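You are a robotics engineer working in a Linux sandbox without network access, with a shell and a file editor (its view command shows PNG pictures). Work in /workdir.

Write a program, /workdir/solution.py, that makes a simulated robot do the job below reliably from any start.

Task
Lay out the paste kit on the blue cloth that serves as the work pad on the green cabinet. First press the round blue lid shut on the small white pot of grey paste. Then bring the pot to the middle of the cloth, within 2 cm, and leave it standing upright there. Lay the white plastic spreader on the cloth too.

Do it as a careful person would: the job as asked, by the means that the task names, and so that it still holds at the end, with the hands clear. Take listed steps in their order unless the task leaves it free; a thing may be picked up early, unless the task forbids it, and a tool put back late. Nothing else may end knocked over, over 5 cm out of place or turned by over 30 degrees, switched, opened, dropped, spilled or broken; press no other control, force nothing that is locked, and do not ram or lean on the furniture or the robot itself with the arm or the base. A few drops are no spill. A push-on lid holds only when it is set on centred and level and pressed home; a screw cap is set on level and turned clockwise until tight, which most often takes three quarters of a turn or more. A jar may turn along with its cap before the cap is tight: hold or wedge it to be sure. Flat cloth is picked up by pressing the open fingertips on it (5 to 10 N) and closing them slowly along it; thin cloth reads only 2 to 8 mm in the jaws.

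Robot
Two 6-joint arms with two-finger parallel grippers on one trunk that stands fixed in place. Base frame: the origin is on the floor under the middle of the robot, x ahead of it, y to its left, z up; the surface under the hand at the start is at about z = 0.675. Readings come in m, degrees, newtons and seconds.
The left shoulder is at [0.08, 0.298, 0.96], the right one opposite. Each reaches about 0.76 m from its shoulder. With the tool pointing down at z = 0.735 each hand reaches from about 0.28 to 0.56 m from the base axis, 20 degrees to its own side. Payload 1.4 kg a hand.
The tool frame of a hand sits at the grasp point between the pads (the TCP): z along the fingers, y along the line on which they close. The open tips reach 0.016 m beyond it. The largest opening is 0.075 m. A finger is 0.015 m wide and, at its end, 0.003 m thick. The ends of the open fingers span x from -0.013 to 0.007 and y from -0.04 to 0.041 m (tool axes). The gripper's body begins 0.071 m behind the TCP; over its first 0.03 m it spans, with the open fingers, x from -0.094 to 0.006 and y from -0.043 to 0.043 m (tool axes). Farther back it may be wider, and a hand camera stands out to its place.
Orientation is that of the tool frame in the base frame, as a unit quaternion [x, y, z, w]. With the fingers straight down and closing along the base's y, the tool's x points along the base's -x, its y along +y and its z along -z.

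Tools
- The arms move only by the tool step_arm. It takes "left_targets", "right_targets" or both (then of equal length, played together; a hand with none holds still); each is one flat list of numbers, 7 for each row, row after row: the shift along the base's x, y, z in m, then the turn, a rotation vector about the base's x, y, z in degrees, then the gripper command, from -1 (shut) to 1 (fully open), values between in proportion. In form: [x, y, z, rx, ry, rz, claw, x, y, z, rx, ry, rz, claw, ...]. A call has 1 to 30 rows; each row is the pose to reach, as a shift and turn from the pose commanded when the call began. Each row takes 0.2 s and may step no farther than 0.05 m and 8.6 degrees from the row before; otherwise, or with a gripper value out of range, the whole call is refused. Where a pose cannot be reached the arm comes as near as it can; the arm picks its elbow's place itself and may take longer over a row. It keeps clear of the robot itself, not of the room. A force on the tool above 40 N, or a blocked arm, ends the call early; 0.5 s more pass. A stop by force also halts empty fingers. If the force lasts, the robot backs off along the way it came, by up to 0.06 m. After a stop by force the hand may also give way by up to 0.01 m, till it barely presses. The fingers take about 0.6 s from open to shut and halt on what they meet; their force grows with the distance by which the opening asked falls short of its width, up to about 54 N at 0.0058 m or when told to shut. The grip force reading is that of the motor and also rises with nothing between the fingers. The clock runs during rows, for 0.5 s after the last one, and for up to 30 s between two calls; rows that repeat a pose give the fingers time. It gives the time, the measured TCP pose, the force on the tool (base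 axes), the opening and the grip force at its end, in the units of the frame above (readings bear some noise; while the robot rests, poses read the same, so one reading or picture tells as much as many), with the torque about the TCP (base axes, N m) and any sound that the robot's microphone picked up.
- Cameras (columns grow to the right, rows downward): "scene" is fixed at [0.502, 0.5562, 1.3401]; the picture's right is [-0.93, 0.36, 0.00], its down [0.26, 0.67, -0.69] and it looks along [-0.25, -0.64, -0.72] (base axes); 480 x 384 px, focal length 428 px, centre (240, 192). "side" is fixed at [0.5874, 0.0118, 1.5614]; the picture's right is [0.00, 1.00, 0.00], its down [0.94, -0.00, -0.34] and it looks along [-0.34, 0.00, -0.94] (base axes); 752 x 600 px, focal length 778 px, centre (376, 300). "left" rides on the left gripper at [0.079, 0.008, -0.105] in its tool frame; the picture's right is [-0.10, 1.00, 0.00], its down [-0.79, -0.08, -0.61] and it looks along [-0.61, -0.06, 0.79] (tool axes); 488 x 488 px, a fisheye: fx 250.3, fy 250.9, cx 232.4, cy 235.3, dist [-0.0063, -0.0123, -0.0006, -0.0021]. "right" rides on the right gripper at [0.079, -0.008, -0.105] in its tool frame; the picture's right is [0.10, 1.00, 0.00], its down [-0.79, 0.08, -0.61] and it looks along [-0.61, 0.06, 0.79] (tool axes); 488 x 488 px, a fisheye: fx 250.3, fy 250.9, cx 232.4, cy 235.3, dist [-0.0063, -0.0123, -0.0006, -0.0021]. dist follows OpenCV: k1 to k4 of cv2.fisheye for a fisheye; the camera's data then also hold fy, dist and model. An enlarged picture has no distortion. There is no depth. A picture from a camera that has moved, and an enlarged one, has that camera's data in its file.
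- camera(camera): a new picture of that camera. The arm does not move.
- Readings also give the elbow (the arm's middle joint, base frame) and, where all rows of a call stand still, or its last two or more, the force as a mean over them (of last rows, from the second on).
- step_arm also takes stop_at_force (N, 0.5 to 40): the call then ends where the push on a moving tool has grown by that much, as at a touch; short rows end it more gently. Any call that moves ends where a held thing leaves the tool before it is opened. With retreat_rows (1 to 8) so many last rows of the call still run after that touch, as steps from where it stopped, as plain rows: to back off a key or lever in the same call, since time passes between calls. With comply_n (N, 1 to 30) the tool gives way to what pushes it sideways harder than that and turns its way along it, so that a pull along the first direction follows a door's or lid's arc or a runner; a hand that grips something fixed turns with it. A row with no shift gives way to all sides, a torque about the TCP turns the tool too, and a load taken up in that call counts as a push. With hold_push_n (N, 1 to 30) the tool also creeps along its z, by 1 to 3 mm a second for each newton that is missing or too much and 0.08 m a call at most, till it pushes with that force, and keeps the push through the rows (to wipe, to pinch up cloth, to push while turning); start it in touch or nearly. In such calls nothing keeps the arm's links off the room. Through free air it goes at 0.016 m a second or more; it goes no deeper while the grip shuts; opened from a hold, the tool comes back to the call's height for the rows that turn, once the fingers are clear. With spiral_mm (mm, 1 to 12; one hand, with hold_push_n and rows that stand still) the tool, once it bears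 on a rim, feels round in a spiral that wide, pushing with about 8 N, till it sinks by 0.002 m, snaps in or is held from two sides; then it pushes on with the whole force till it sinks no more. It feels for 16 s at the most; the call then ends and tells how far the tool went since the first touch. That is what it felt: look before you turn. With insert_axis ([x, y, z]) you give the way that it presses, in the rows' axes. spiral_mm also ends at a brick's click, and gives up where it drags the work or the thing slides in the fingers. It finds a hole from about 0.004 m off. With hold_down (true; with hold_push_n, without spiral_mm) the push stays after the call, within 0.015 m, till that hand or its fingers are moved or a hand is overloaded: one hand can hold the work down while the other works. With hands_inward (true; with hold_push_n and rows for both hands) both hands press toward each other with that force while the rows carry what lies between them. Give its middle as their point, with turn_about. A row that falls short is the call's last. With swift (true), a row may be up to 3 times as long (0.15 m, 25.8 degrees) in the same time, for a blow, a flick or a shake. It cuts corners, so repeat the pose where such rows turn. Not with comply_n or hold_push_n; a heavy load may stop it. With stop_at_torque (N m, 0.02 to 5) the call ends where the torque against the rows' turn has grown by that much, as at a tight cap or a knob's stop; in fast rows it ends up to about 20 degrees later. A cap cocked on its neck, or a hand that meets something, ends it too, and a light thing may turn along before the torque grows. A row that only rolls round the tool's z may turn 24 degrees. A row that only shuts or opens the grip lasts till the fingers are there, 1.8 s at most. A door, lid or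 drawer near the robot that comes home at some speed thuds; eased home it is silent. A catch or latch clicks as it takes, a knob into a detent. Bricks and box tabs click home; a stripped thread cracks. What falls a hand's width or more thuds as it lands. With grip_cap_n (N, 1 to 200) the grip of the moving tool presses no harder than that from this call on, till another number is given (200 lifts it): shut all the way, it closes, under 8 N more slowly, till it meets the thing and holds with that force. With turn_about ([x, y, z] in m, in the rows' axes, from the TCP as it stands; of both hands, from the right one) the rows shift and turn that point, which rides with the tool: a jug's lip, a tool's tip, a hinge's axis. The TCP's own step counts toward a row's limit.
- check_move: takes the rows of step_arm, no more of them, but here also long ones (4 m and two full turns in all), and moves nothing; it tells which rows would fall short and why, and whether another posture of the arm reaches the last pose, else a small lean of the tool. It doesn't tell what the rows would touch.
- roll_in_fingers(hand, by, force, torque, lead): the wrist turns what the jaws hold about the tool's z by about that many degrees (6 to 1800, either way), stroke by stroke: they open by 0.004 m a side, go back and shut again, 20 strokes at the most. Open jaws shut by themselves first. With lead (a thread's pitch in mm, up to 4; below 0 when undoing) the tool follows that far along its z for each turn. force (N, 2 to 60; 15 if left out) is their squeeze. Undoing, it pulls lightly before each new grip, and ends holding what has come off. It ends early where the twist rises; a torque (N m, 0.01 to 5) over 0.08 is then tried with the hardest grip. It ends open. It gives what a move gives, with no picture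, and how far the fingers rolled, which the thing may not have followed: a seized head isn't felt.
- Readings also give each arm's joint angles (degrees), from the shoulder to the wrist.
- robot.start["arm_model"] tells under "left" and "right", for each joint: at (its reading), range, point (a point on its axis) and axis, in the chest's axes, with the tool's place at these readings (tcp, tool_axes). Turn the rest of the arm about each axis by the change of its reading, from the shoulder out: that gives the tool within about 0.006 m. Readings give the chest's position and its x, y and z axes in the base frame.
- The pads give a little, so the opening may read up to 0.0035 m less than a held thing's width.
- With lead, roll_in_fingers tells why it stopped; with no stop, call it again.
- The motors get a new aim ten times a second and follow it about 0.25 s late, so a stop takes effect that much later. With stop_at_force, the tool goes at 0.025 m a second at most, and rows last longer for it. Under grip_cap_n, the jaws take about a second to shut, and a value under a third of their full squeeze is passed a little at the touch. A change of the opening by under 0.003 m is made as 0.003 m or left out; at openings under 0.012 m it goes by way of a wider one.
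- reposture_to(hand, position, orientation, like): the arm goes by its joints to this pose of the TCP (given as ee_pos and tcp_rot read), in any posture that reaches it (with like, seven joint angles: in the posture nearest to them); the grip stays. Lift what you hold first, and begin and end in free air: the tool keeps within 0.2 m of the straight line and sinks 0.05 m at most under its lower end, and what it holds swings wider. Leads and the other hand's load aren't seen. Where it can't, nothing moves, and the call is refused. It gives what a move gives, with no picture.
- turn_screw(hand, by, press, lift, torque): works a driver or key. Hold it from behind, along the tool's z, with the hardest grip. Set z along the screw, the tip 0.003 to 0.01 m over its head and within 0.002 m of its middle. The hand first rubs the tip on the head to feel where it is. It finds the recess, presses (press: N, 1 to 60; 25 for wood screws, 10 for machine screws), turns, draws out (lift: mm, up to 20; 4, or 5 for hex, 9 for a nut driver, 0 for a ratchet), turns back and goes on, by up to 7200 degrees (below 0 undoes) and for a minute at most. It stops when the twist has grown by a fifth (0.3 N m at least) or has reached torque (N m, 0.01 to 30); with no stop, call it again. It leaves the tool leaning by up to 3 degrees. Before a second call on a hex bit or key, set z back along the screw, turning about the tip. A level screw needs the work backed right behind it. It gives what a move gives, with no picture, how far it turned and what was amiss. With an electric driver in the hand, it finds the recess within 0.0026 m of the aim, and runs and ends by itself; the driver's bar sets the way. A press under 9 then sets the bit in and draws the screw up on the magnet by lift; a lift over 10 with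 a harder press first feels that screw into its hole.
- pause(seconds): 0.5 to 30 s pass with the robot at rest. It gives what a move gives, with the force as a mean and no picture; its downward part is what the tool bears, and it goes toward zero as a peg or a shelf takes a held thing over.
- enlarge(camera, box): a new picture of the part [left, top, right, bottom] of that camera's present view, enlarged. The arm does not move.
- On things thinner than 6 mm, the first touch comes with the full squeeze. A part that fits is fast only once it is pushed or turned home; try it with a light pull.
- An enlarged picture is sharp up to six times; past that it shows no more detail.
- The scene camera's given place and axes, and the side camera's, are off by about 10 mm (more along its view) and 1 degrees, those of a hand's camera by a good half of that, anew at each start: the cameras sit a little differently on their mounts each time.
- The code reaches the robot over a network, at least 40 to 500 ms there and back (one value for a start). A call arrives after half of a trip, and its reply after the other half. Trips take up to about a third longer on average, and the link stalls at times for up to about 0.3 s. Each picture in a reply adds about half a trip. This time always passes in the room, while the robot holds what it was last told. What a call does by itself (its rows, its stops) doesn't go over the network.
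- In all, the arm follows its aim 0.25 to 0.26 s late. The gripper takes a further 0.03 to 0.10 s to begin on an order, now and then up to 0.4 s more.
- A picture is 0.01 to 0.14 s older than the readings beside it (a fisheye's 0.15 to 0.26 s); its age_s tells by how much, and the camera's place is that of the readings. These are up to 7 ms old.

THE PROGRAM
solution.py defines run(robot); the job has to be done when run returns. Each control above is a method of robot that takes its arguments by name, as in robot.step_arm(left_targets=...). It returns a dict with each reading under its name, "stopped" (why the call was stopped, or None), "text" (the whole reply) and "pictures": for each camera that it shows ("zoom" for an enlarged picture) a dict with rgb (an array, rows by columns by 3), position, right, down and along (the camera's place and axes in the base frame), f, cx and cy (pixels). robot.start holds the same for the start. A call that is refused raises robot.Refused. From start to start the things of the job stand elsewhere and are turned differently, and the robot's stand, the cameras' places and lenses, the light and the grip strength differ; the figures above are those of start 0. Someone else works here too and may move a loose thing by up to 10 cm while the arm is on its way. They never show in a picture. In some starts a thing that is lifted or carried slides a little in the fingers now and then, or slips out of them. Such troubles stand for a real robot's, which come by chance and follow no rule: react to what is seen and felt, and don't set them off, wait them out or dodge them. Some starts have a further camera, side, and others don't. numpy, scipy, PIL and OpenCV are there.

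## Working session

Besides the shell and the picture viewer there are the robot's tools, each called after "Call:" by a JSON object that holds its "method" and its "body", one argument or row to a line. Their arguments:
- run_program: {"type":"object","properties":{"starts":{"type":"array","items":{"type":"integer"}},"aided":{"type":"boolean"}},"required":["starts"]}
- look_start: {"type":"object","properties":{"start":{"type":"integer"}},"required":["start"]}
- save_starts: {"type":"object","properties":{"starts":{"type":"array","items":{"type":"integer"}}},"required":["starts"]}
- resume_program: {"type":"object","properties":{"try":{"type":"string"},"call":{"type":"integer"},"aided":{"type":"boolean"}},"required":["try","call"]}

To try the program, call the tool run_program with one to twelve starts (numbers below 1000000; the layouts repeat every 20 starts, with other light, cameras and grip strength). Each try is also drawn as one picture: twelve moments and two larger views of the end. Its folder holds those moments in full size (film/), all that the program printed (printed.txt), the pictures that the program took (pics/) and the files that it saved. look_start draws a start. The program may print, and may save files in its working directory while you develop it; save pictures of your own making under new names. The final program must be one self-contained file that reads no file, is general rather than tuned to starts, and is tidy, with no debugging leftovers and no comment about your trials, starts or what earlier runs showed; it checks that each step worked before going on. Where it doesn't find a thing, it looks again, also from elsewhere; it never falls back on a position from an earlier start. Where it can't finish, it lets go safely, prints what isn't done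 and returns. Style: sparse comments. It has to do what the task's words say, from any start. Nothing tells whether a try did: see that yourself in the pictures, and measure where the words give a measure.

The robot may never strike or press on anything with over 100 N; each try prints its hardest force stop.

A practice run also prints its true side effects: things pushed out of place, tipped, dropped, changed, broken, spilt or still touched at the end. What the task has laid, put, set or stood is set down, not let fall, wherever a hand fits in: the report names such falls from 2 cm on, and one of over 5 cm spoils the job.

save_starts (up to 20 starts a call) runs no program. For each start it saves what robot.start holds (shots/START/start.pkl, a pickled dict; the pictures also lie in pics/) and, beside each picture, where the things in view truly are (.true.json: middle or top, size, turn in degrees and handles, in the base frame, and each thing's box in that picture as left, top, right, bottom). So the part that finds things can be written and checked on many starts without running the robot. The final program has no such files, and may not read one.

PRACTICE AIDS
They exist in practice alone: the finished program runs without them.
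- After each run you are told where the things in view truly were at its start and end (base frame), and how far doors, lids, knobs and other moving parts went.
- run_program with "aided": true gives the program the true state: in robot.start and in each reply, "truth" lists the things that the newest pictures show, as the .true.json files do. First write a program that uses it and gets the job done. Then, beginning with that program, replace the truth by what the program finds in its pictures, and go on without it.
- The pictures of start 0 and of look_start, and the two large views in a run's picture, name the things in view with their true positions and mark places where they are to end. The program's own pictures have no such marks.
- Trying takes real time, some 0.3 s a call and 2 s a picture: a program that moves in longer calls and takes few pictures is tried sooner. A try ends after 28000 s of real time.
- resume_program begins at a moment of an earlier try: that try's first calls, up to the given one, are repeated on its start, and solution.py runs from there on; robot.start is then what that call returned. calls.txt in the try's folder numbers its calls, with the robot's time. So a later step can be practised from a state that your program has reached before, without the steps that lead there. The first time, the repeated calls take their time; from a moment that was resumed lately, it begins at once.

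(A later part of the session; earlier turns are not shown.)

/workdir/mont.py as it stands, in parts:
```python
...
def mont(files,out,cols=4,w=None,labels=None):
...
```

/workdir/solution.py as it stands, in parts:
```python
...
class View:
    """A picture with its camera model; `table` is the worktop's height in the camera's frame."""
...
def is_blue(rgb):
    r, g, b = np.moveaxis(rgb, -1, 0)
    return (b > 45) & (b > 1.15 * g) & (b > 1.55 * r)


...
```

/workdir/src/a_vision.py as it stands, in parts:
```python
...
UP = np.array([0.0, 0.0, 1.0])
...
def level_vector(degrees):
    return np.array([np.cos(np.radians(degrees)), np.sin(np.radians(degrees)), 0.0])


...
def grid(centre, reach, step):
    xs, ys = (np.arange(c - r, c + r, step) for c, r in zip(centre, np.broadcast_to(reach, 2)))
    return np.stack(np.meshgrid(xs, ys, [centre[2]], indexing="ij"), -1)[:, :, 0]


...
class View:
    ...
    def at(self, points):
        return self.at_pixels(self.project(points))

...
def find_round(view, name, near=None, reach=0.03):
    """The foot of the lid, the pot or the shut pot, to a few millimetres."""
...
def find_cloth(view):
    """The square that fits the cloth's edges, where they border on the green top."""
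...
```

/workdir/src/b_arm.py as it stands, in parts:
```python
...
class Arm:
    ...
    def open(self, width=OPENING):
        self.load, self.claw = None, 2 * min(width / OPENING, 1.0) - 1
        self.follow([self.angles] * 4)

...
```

Call:
{"method": "run_program", "body": {
  "starts": [1,4,19,7],
  "aided": true
}}

```text
start 1: the program ran to its end; ended at 128 s after 74 calls; force stops 0; side effects: none; picture: runs/009_start1/film.png
truly, at the start (base frame, m): thermal paste pot middle [0.553, 0.172, 0.685], turned 99.0 degrees; microfibre cloth middle [0.501, -0.111, 0.678], its own corners [[0.336, 0.058, 0.678], [0.333, -0.265, 0.679], [0.656, -0.273, 0.678], [0.658, 0.05, 0.68]], 100% lying open; plastic paste spreader middle [0.362, 0.146, 0.678], turned -38.0 degrees; paste pot lid middle [0.49, 0.12, 0.68], turned -90.0 degrees; top second small parts cabinet drawer middle [0.765, -0.142, 0.923], slid to 0.0 (shut 0.0, open 0.125)
truly, at the end (base frame, m): thermal paste pot middle [0.508, -0.116, 0.69], turned 70.0 degrees; microfibre cloth middle [0.501, -0.111, 0.678], its own corners [[0.336, 0.058, 0.678], [0.333, -0.265, 0.679], [0.656, -0.273, 0.678], [0.658, 0.05, 0.68]], 100% lying open; plastic paste spreader middle [0.513, -0.01, 0.683], turned -38.0 degrees; paste pot lid middle [0.508, -0.116, 0.698], turned -111.0 degrees; top right small parts cabinet drawer middle [0.765, -0.336, 0.923], slid to 0.0 (shut 0.0, open 0.125); top third small parts cabinet drawer middle [0.765, -0.239, 0.923], slid to 0.0 (shut 0.0, open 0.125); second right small parts cabinet drawer middle [0.765, -0.336, 0.85], slid to 0.0 (shut 0.0, open 0.125)
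truly, parts that move: top second small parts cabinet drawer slides from 0 (shut) to 125 (open) mm: 0 at the start, 0 to 0 on the way, 0 at the end; top right small parts cabinet drawer slides from 0 (shut) to 125 (open) mm: 0 at the start, 0 to 0 on the way, 0 at the end; charge button slides from 0 (shut) to 2 (open) mm: -0 at the start, -0 to -0 on the way, -0 at the end; third left small parts cabinet drawer slides from 0 (shut) to 125 (open) mm: 0 at the start, 0 to 0 on the way, 0 at the end; bottom left small parts cabinet drawer slides from 0 (shut) to 125 (open) mm: 0 at the start, 0 to 0 on the way, 0 at the end; second left small parts cabinet drawer slides from 0 (shut) to 125 (open) mm: 0 at the start, 0 to 0 on the way, 0 at the end; top left small parts cabinet drawer slides from 0 (shut) to 125 (open) mm: 0 at the start, 0 to 0 on the way, 0 at the end; bottom second small parts cabinet drawer slides from 0 (shut) to 125 (open) mm: 0 at the start, 0 to 0 on the way, 0 at the end
Trouble: the pot is not seen to stand.

start 4: the program ran to its end; ended at 205 s after 177 calls; force stops 0; side effects: none; picture: runs/009_start4/film.png
truly, at the start (base frame, m): thermal paste pot middle [0.611, 0.115, 0.685], turned 58.0 degrees; microfibre cloth middle [0.551, -0.161, 0.678], its own corners [[0.386, 0.008, 0.678], [0.383, -0.315, 0.679], [0.706, -0.323, 0.678], [0.708, 0.0, 0.68]], 100% lying open; plastic paste spreader middle [0.402, 0.115, 0.678], turned -101.0 degrees; paste pot lid middle [0.54, 0.07, 0.68], turned -90.0 degrees; copper heat sink middle [0.735, 0.141, 0.68], turned -90.0 degrees
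truly, at the end (base frame, m): thermal paste pot middle [0.538, 0.071, 0.685], turned 59.0 degrees; microfibre cloth middle [0.551, -0.161, 0.678], its own corners [[0.386, 0.008, 0.678], [0.383, -0.315, 0.679], [0.706, -0.323, 0.678], [0.708, 0.0, 0.68]], 100% lying open; plastic paste spreader middle [0.402, 0.115, 0.678], turned -101.0 degrees; paste pot lid middle [0.538, 0.071, 0.693], turned -90.0 degrees
truly, parts that move: charge button slides from 0 (shut) to 2 (open) mm: -0 at the start, -0 to -0 on the way, -0 at the end; third left small parts cabinet drawer slides from 0 (shut) to 125 (open) mm: 0 at the start, 0 to 0 on the way, 0 at the end; bottom left small parts cabinet drawer slides from 0 (shut) to 125 (open) mm: 0 at the start, 0 to 0 on the way, 0 at the end; second left small parts cabinet drawer slides from 0 (shut) to 125 (open) mm: 0 at the start, 0 to 0 on the way, 0 at the end; top left small parts cabinet drawer slides from 0 (shut) to 125 (open) mm: 0 at the start, 0 to 0 on the way, 0 at the end; green cabinet left door turns from 0 (shut) to 100 (open) degrees: 0 at the start, 0 to 0 on the way, 0 at the end; bottom second small parts cabinet drawer slides from 0 (shut) to 125 (open) mm: 0 at the start, 0 to 0 on the way, 0 at the end; top second small parts cabinet drawer slides from 0 (shut) to 125 (open) mm: 0 at the start, 0 to 0 on the way, 0 at the end
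Trouble: stopped in row 4 (left hand): the arm was blocked; the commanded pose is now the measured one.
Trouble: the pot is nowhere to be seen.
Trouble: the pot is nowhere to be seen.
Trouble: the hand did not get to the lid.
not done shut_pot

start 19: the program ran to its end; ended at 113 s after 80 calls; force stops 0; side effects: none; picture: runs/009_start19/film.png
truly, at the start (base frame, m): thermal paste pot middle [0.367, 0.199, 0.685], turned 66.0 degrees; microfibre cloth middle [0.451, -0.111, 0.678], its own corners [[0.286, 0.058, 0.678], [0.283, -0.265, 0.679], [0.606, -0.273, 0.678], [0.608, 0.05, 0.68]], 100% lying open; plastic paste spreader middle [0.329, 0.141, 0.678], turned -173.0 degrees; paste pot lid middle [0.44, 0.12, 0.68], turned -90.0 degrees; laptop processor middle [0.676, -0.142, 0.761], turned -90.0 degrees; wireless card middle [0.68, -0.045, 0.761], turned -90.0 degrees; top left small parts cabinet drawer middle [0.715, -0.045, 0.923], slid to 0.0 (shut 0.0, open 0.125); top second small parts cabinet drawer middle [0.715, -0.142, 0.923], slid to 0.0 (shut 0.0, open 0.125); second left small parts cabinet drawer middle [0.715, -0.045, 0.85], slid to 0.0 (shut 0.0, open 0.125); second second small parts cabinet drawer middle [0.715, -0.142, 0.85], slid to 0.0 (shut 0.0, open 0.125); copper heat sink middle [0.635, 0.191, 0.68], turned -90.0 degrees; third left small parts cabinet drawer middle [0.715, -0.045, 0.777], slid to 0.0 (shut 0.0, open 0.125); third second small parts cabinet drawer middle [0.715, -0.142, 0.777], slid to 0.0 (shut 0.0, open 0.125); top third small parts cabinet drawer middle [0.715, -0.239, 0.923], slid to 0.0 (shut 0.0, open 0.125); wireless card middle [0.716, -0.045, 0.761], turned -90.0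 degrees; second third small parts cabinet drawer middle [0.715, -0.239, 0.85], slid to 0.0 (shut 0.0, open 0.125)
truly, at the end (base frame, m): thermal paste pot middle [0.456, -0.118, 0.69], turned 38.0 degrees; microfibre cloth middle [0.451, -0.111, 0.678], its own corners [[0.287, 0.059, 0.678], [0.283, -0.265, 0.679], [0.606, -0.273, 0.678], [0.608, 0.05, 0.68]], 100% lying open; plastic paste spreader middle [0.512, -0.045, 0.683], turned 145.0 degrees; paste pot lid middle [0.456, -0.118, 0.698], turned -112.0 degrees; top right small parts cabinet drawer middle [0.715, -0.336, 0.923], slid to 0.0 (shut 0.0, open 0.125); second right small parts cabinet drawer middle [0.715, -0.336, 0.85], slid to 0.0 (shut 0.0, open 0.125); top third small parts cabinet drawer middle [0.715, -0.239, 0.923], slid to 0.0 (shut 0.0, open 0.125); second third small parts cabinet drawer middle [0.715, -0.239, 0.85], slid to 0.0 (shut 0.0, open 0.125); third right small parts cabinet drawer middle [0.715, -0.336, 0.777], slid to 0.0 (shut 0.0, open 0.125); copper heat sink middle [0.635, 0.191, 0.68], turned -90.0 degrees; third third small parts cabinet drawer middle [0.715, -0.239, 0.777], slid to 0.0 (shut 0.0, open 0.125); top second small parts cabinet drawer middle [0.715, -0.142, 0.923], slid to 0.0 (shut 0.0, open 0.125); second second small parts cabinet drawer middle [0.715, -0.142, 0.85], slid to 0.0 (shut 0.0, open 0.125)
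truly, parts that move: top left small parts cabinet drawer slides from 0 (shut) to 125 (open) mm: 0 at the start, 0 to 0 on the way, 0 at the end; top second small parts cabinet drawer slides from 0 (shut) to 125 (open) mm: 0 at the start, 0 to 0 on the way, 0 at the end; second left small parts cabinet drawer slides from 0 (shut) to 125 (open) mm: 0 at the start, 0 to 0 on the way, 0 at the end; second second small parts cabinet drawer slides from 0 (shut) to 125 (open) mm: 0 at the start, 0 to 0 on the way, 0 at the end; third left small parts cabinet drawer slides from 0 (shut) to 125 (open) mm: 0 at the start, 0 to 0 on the way, 0 at the end; third second small parts cabinet drawer slides from 0 (shut) to 125 (open) mm: 0 at the start, 0 to 0 on the way, 0 at the end; top third small parts cabinet drawer slides from 0 (shut) to 125 (open) mm: 0 at the start, 0 to 0 on the way, 0 at the end; second third small parts cabinet drawer slides from 0 (shut) to 125 (open) mm: 0 at the start, 0 to 0 on the way, 0 at the end

start 7: the program ran to its end; ended at 121 s after 84 calls; force stops 0; side effects: none; picture: runs/009_start7/film.png
truly, at the start (base frame, m): thermal paste pot middle [0.519, 0.174, 0.685], turned -110.0 degrees; microfibre cloth middle [0.451, -0.111, 0.678], its own corners [[0.286, 0.058, 0.678], [0.283, -0.265, 0.679], [0.606, -0.273, 0.678], [0.608, 0.05, 0.68]], 100% lying open; plastic paste spreader middle [0.314, 0.151, 0.678], turned -152.0 degrees; paste pot lid middle [0.44, 0.12, 0.68], turned -90.0 degrees; top second small parts cabinet drawer middle [0.715, -0.142, 0.923], slid to 0.0 (shut 0.0, open 0.125); top left small parts cabinet drawer middle [0.715, -0.045, 0.923], slid to 0.0 (shut 0.0, open 0.125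); laptop processor middle [0.676, -0.142, 0.761], turned -90.0 degrees; second second small parts cabinet drawer middle [0.715, -0.142, 0.85], slid to 0.0 (shut 0.0, open 0.125); top third small parts cabinet drawer middle [0.715, -0.239, 0.923], slid to 0.0 (shut 0.0, open 0.125); second left small parts cabinet drawer middle [0.715, -0.045, 0.85], slid to 0.0 (shut 0.0, open 0.125); second third small parts cabinet drawer middle [0.715, -0.239, 0.85], slid to 0.0 (shut 0.0, open 0.125); third second small parts cabinet drawer middle [0.715, -0.142, 0.777], slid to 0.0 (shut 0.0, open 0.125)
truly, at the end (base frame, m): thermal paste pot middle [0.455, -0.108, 0.69], turned -140.0 degrees; microfibre cloth middle [0.451, -0.111, 0.678], its own corners [[0.286, 0.058, 0.678], [0.283, -0.265, 0.679], [0.606, -0.273, 0.678], [0.608, 0.05, 0.68]], 100% lying open; plastic paste spreader middle [0.387, -0.168, 0.683], turned 123.0 degrees; paste pot lid middle [0.455, -0.108, 0.698], turned -110.0 degrees; top right small parts cabinet drawer middle [0.715, -0.336, 0.923], slid to 0.0 (shut 0.0, open 0.125); second right small parts cabinet drawer middle [0.715, -0.336, 0.85], slid to 0.0 (shut 0.0, open 0.125); top third small parts cabinet drawer middle [0.715, -0.239, 0.923], slid to 0.0 (shut 0.0, open 0.125); second third small parts cabinet drawer middle [0.715, -0.239, 0.85], slid to 0.0 (shut 0.0, open 0.125); third right small parts cabinet drawer middle [0.715, -0.336, 0.777], slid to 0.0 (shut 0.0, open 0.125); copper heat sink middle [0.635, 0.191, 0.68], turned -90.0 degrees; third third small parts cabinet drawer middle [0.715, -0.239, 0.777], slid to 0.0 (shut 0.0, open 0.125); top second small parts cabinet drawer middle [0.715, -0.142, 0.923], slid to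 0.0 (shut 0.0, open 0.125); second second small parts cabinet drawer middle [0.715, -0.142, 0.85], slid to 0.0 (shut 0.0, open 0.125)
truly, parts that move: top second small parts cabinet drawer slides from 0 (shut) to 125 (open) mm: 0 at the start, 0 to 0 on the way, 0 at the end; top left small parts cabinet drawer slides from 0 (shut) to 125 (open) mm: 0 at the start, 0 to 0 on the way, 0 at the end; second second small parts cabinet drawer slides from 0 (shut) to 125 (open) mm: 0 at the start, 0 to 0 on the way, 0 at the end; top third small parts cabinet drawer slides from 0 (shut) to 125 (open) mm: 0 at the start, 0 to 0 on the way, 0 at the end; second left small parts cabinet drawer slides from 0 (shut) to 125 (open) mm: 0 at the start, 0 to 0 on the way, 0 at the end; second third small parts cabinet drawer slides from 0 (shut) to 125 (open) mm: 0 at the start, 0 to 0 on the way, 0 at the end; third second small parts cabinet drawer slides from 0 (shut) to 125 (open) mm: 0 at the start, 0 to 0 on the way, 0 at the end; top right small parts cabinet drawer slides from 0 (shut) to 125 (open) mm: 0 at the start, 0 to 0 on the way, 0 at the end
```

```bash
cd /workdir && head -48 runs/009_start4/notes.txt | cut -c1-170; echo; grep -A8 "eased" runs/009_start1/notes.txt | head -12 | cut -c1-170
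```

```text
[3 5.0] survey 1 lid [  14.6 -231.7    4. ] 1 true [  11. -231.    3.]
[5 5.0] search pot [0.616 0.112 0.675] [0.611 0.115 0.675]
[7 10.1]   tips [ 4.8 -2.9 -2.2] 1.23
[7 10.1]   measure lid [-0.7 -1.9 -1.4] [1.1 1. ] 0.978 from [-2.3  1.2  1.4]
[7 10.1] anchor lid [-0.1  4.5 -0. ] cloth off [ 4.4 -1.1  1. ]
[7 10.1] pick lid 33 0.065 [ 0.3  1.9 -0.2] true [  2.1   1.1 -66. ]
[9 11.5]   tips [ 4.6 -2.8 -2.1] 1.52
[9 11.5]   measure lid [ 1.8  2.  -0.7] [-0.103  0.194] 0.989 from [-0.219 -0.036 -0.548]
[9 11.5] pick lid 33 0.03 [-0.6  4.4 -1.8] true [  0.4   1.  -33. ]
[14 17.6]   settle 5 [-1.5  0.4 -0.4] [ 0.095  0.367 -0.051]
[15 17.6]   tips [ 6.6 -2.6 -2.1] 2.67
[15 17.6]   measure lid [ 2.7  1.9 -0.9] [-0.542 -0.053] 0.978 from [-1.9  2.   0.2]
[15 17.6] pick lid 33 0 [ 2.4 -0.3  0.1] true [ 2.6 -3.5 -0.9]
[16 20.1]   grip 0.048
[20 24.4]   grasp [-5.1  1.5 -1.6] [ 1.9 -0.   0.5] 0.848
[20 24.4] hover [-16.8 -48.2   0. ] [-20.7 -48.3   0.6] 1 | true lid-pot [18 49 37] tilt 15 0 pot [0.594, 0.065, 0.685]
[22 26.2]   grasp [-0.079 -0.04   0.119] [-0.522 -0.336 -0.101] 0.696
[22 26.2] hover [ 0.5 -5.5 -0.6] [-0.4 -2.8  0.4] 1 | true lid-pot [ 2  3 38] tilt 16 0 pot [0.594, 0.065, 0.685]
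[24 28.5]   settle 2 [ 0.356  0.133 -0.492] [-0.121 -0.074  0.252]
[25 28.5]   grasp [ 0.885 -0.306 -0.12 ] [-0.315  0.133 -0.099] 0.674
[25 28.5] hover [0. 0. 0.] [-0.191 -0.732  0.434] 1 | true lid-pot [-8  4 32] tilt 16 0 pot [0.594, 0.065, 0.685]
[27 31.4]   settle 2 [0.6 0.3 1.6] [ 0.015 -0.303  0.083]
[27 31.4] hook down | true lid-pot [-8  3 26] tilt 16 0 pot [0.594, 0.065, 0.685]
[28 33.2] hook swept [-0.115  0.304 -0.109] | true lid-pot [-2  0 24] tilt 16 0 pot [0.596, 0.064, 0.685]
[29 38.3] hook level [ 0.731 -0.393  0.264] | true lid-pot [ 1  0 15] tilt 0 0 pot [0.602, 0.059, 0.685]
[31 39.5]   grasp [-0.672  0.206  0.266] [ 0.533  0.029 -0.006] 0.783
[31 39.5] seated? [ 1.  -0.6 13.4] 1 [0.866 0.088] | true lid-pot [ 0  0 14] tilt 0 0 pot [0.602, 0.059, 0.685] False
[33 42.6] press 12 False | true lid-pot [ 0  0 14] tilt 0 0 pot [0.603, 0.059, 0.685]
[34 44.5]    !! ['heard: snap'] stopped in row 4 (left hand): the arm was blocked; the commanded pose is now the measured one
[34 44.5] TROUBLE stopped in row 4 (left hand): the arm was blocked; the commanded pose is now the measured one
[37 48.8]   lower 22.7 [-4.2  0.6 24.8]
[38 49.9]   lower 18.7 [-4.7  1.1 20.2]
[39 51.1]   lower 14.7 [-4.   0.8 17.5]
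[40 52.3]   lower 10.7 [-3.4  0.1 14.6]
[41 53.5]   lower 6.74 [ 0.2 -1.4 14. ]
[42 54.6]   eased [ 0.2 -1.2 15. ]
[50 63.7]   tips not seen
[50 63.7]   measure lid [ 0.6  3.2 -1.9] [ 1.  -0.5] 1 from [ 12.4  -6.5 -12.1]
[50 63.7] pick lid 33 0.065 [-7.5  2.6  8.2] true [ -5.4  -1.8 -56.9]
[52 65.1]   tips [ 4.3 -3.  -1.8] 1.46
[52 65.1]   measure lid [ 0.597  0.662 -0.597] [ 0.724 -0.347] 1 from [ 20.  -10.5 -13.4]
[52 65.1] pick lid 33 0.03 [ 1.2 -2.3  0.2] true [  3.3  -4.3 -31.2]
[53 67.1]   settle 1 [-0.246 -0.132  0.238] [-0.25  -0.029  0.017]
[54 67.1]   tips [ 6.2 -2.9 -1.2] 3.16
[54 67.1]   measure lid [ 0.4  1.1 -4.1] [ 5.7 -3.4] 0.152 from [ 9.2 -4.4 -9.9]
[56 68.8] search lid [0.56  0.061 0.674] [0.537 0.071 0.688]
[58 70.2]   tips not seen
[58 70.2]   measure lid [ 0.6  1.5 -0.4] [ 1.  -0.4] 0.989 from [ 12.1  -5.9 -13.6]

[38 63.0]   eased [ 2.3 -3.9  6.6]
[41 67.6]   tips [0.2 4.1 0.1] 0.559
[41 67.6]   measure: not found shut pot
[41 67.6] TROUBLE the pot is not seen to stand
[48 80.3] survey 1 shut pot [-6.6  2.7  0. ] 1 true [-7.  5. -2.]
[49 80.3] survey 2 shut pot [-7.4  0.   0. ] 0.223 true [-7.  5. -2.]
[50 80.3] search spreader [0.364 0.151 0.675] [0.362 0.146 0.675]
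[52 85.5] spreader [-1.1 -2.1  1.2] [  7.2 -13.7 -64.4] [ -1.9  -3.5 -10. ]
[54 87.9]   tips [-0.3  4.3  0.7] 0.177
--
[61 100.4]   eased [ 0.7 -0.6  1.9]
[62 103.6]   grip 0.009
```

```bash
cd /workdir && python3 - <<'E'
import pickle,numpy as np
np.set_printoptions(precision=3,suppress=True,linewidth=200)
log=pickle.load(open('runs/009_start4/log.pkl','rb'))
for i in (30,32,33,34,35):
    n,k,r=log[i]
    print(i,np.array(k['left_targets']).reshape(-1,7)[:,:6][[0,-1]].ravel(),r['left_ee_pos'],r['left_wrist_force'],r['left_joint angles'])
print(log[34][2]['text'][:400])
E
grep -h "press\|seated\|follows\|hook" runs/009_start{1,7,19}/notes.txt | cut -c1-150; ls runs/009_start1/pics | grep png | tr '\n' ' '
```

```text
30 [-0.01   0.004 -0.012  0.978  2.243 -0.016 -0.021  0.009 -0.024  1.957  4.485 -0.032] [0.5977, 0.0627, 0.7048] [0.3, 0.4, 5.3] [23.3, 71.0, 0.0, 60.0, 16.0, 88.2, 0.4]
32 [ 0.011 -0.004  0.012 -0.969 -2.204  0.016  0.021 -0.009  0.024 -1.936 -4.408  0.032] [0.5995, 0.0619, 0.7065] [0.9, -0.5, 0.0] [23.3, 71.0, 0.0, 59.9, 15.8, 88.2, 0.4]
33 [-0.01   0.004 -0.012  0.975  2.221 -0.016 -0.066  0.028 -0.067  5.862 13.324 -0.104] [0.5967, 0.0639, 0.7023] [-3.6, 1.6, 13.7] [23.2, 71.5, 0.0, 59.4, 16.7, 88.3, 0.3]
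34 [-0.012  0.005 -0.009  0.951  2.174 -0.02  -0.035  0.015 -0.026  2.855  6.52  -0.06 ] [0.6016, 0.0616, 0.7049] [-0.1, 0.1, 1.8] [23.3, 71.4, 0.0, 59.5, 15.3, 88.4, 0.3]
35 [ 0.003 -0.001  0.018 -0.243 -0.765  0.227  0.003 -0.     0.026 -0.171 -0.795  0.453] [0.5908, 0.0669, 0.7099] [3.9, -1.2, -4.3] [23.3, 69.7, 0.0, 60.8, 18.3, 88.7, 0.5]
time_s: 44.5
left_ee_pos: [0.6016, 0.0616, 0.7049]
left_tcp_rot: [0.194, 0.937, -0.072, 0.282]
left_wrist_force: [-0.1, 0.1, 1.8]
left_ft_torque: [-0.01, -0.04, 0.02]
left_grip_width: 0.048
left_gripper_force: 36.6
left_joint angles: [23.3, 71.4, 0.0, 59.5, 15.3, 88.4, 0.3]
left_elbow: [0.308, 0.193, 1.044]
right_ee_pos: [0.3222, -0.3236, 0.9279]
right_tcp_rot: [0.042, 0.999, -0.002, -0.005]
right
[21 32.0] hook down | true lid-pot [-9  3 24] tilt 16 0 pot [0.553, 0.172, 0.685]
[22 34.2] hook swept [-1.1 -0.4 -0.4] | true lid-pot [-1  1 23] tilt 16 0 pot [0.554, 0.172, 0.685]
[23 39.4] hook level [ 0.657 -0.393  0.497] | true lid-pot [ 0  0 16] tilt 1 0 pot [0.563, 0.17, 0.685]
[25 40.8] seated? [ 0.8 -0.4 13.3] 0.958 [ 0.491 -0.087] | true lid-pot [ 0  0 14] tilt 0 0 pot [0.562, 0.171, 0.685] False
[27 44.7] press 12 False | true lid-pot [ 0  0 14] tilt 0 0 pot [0.562, 0.171, 0.685]
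[28 46.3] press 18 True | true lid-pot [ 0  0 13] tilt 0 0 pot [0.562, 0.171, 0.685]
[31 50.0] follows? [-0.783  0.308  0.324] 0.917 | true lid-pot [ 0  0 14] tilt 1 1 pot [0.557, 0.172, 0.699]
[23 27.5] hook down | true lid-pot [-8  3 24] tilt 16 0 pot [0.519, 0.174, 0.685]
[24 29.3] hook swept [-0.73   0.534 -0.404] | true lid-pot [-1  0 23] tilt 16 0 pot [0.52, 0.174, 0.685]
[25 34.3] hook level [ 0.395 -0.938 -0.166] | true lid-pot [ 0  0 16] tilt 0 0 pot [0.529, 0.172, 0.685]
[27 35.5] seated? [ 0.5 -0.2 13.1] 0.854 [ 0.817 -0.15 ] | true lid-pot [ 0  0 14] tilt 0 0 pot [0.527, 0.172, 0.685] False
[29 38.6] press 12 True | true lid-pot [ 0  0 13] tilt 0 0 pot [0.527, 0.172, 0.685]
[32 41.8] follows? [-0.539  0.158  0.447] 0.833 | true lid-pot [ 0  0 13] tilt 1 1 pot [0.526, 0.173, 0.702]
[27 30.9] hook down | true lid-pot [-8  3 23] tilt 17 0 pot [0.367, 0.199, 0.685]
[28 32.7] hook swept [-1.1  0.5 -0.7] | true lid-pot [-1 -1 23] tilt 16 0 pot [0.367, 0.199, 0.685]
[29 37.7] hook level [ 3.9 -1.6  4.2] | true lid-pot [ 1  0 14] tilt 1 0 pot [0.38, 0.194, 0.685]
[31 38.9] seated? [ 1.6 -0.6 13. ] 0.917 [-0.452  0.07 ] | true lid-pot [ 1  0 14] tilt 1 0 pot [0.38, 0.194, 0.685] False
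[33 42.0] press 12 True | true lid-pot [ 0  0 13] tilt 0 0 pot [0.381, 0.194, 0.685]
[36 45.5] follows? [-0.407  0.181  0.11 ] 0.875 | true lid-pot [ 0  0 13] tilt 1 1 pot [0.378, 0.196, 0.703]
000_left.png 000_right.png 000_scene.png 000_side.png 004_side.png 005_scene.png 006_side.png 008_zoom.png 011_zoom.png 013_zoom.png 020_zoom.png 023_zoom.png 031_zoom.png 039_zoom.png 042_zoom.png 052_zoom.png 061_side.png 062_scene.png 063_side.png 065_left.png 068_zoom.png 091_zoom.png 
```

```bash
cd /workdir && cat > rep.py <<'E'
"""helpers to replay logged pictures"""
import pickle,sys,glob
from solution import *
np.set_printoptions(precision=3,suppress=True,linewidth=200)
def load(run): return pickle.load(open(f'/workdir/runs/{run}/log.pkl','rb'))
def pics(log): return [(i,n,list(r['pictures'].values())[0]) for i,(n,k,r) in enumerate(log) if i and r.get('pictures')]
def show(items,cols=4,w=300):
    from mont import mont
    mont([np.ascontiguousarray(np.asarray(p['rgb'])[...,::-1]) for _,p in items],'/workdir/v/m.png',cols,w,[l for l,_ in items])
E
python3 - <<'E'
from rep import *
it=[]
for run,i in (('009_start1',41),('009_start7',None),('009_start19',None),('008_start0',40)):
    log=load(run)
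    if i is None: i=[int(l[1:].split()[0]) for l in open(f'runs/{run}/notes.txt') if 'measure shut pot' in l][0]
    p=log[i][2]['pictures']['zoom'];it.append((run,p))
    v=View(p,View(log[0][2]['pictures']['left']).light);rgb=v.rgb
    b=is_blue(rgb);print(run,v.light,np.percentile(rgb[b],[10,50,90,97],axis=0).ravel())
show(it)
E
```

```text
009_start1 179.0 [ 45.  73. 120.  54.  80. 132.  74.  94. 147.  78. 106. 159.]
009_start7 157.0 [ 38.  61. 101.  47.  68. 114.  61.  81. 131.  66. 103. 150.]
009_start19 143.0 [ 28.  52.  95.  37.  60. 109.  52.  73. 126.  56.  84. 138.]
008_start0 151.0 [ 36.  61. 102.  43.  67. 113.  57.  79. 130.  63. 100. 147.]
```

View /workdir/v/m.png

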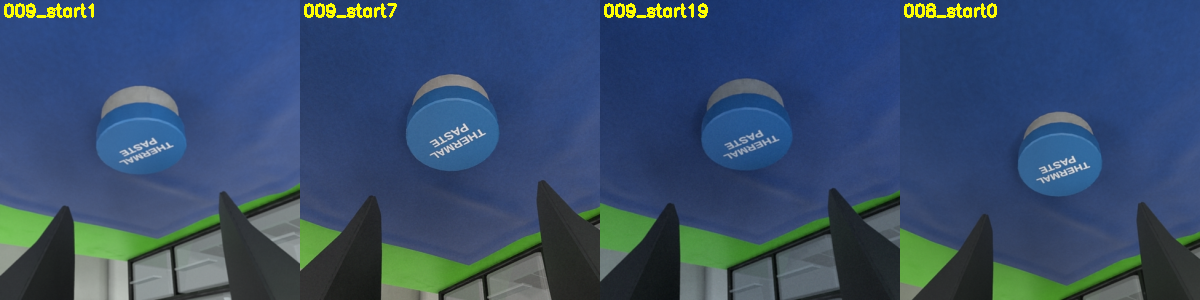

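```bash
cd /workdir && python3 - <<'E'
from rep import *
import json
np.set_printoptions(precision=2)
for c in ('scene','side','left','right'):
    L=[];C=[]
    for s in range(20):
        d=pickle.load(open(f'shots/{s}/start.pkl','rb'));v=View(d['pictures'][c])
        l=find_round(v,'lid');cl=find_cloth(v)
        f=lambda x:np.c_[(x[:,1]-x[:,0])/x[:,2],(x[:,1]-x[:,0])/v.light,x[:,1]/v.light]
        if l is not None:
            x=v.at(l+UP*.01+np.array([level_vector(a) for a in range(0,360,20)])*0.0205);x=x[is_blue(x)];L.append(f(x).mean(0))
        if cl:
            x=v.at(grid(cl.middle,0.12,0.01).reshape(-1,3));x=x[is_blue(x)];C.append(np.percentile(f(x),80,axis=0))
    print(c,'lid',np.min(L,0),np.median(L,0),'cloth80',np.median(C,0),np.max(C,0))
E
```

```text
scene lid [0.21 0.2  0.61] [0.32 0.29 0.66] cloth80 [0.19 0.12 0.41] [0.25 0.16 0.48]
side lid [0.22 0.23 0.64] [0.28 0.27 0.7 ] cloth80 [0.24 0.16 0.37] [0.28 0.17 0.4 ]
left lid [0.29 0.24 0.56] [0.34 0.29 0.62] cloth80 [0.19 0.12 0.39] [0.22 0.15 0.54]
right lid [0.27 0.25 0.62] [0.29 0.29 0.7 ] cloth80 [0.23 0.16 0.4 ] [0.26 0.17 0.46]
```

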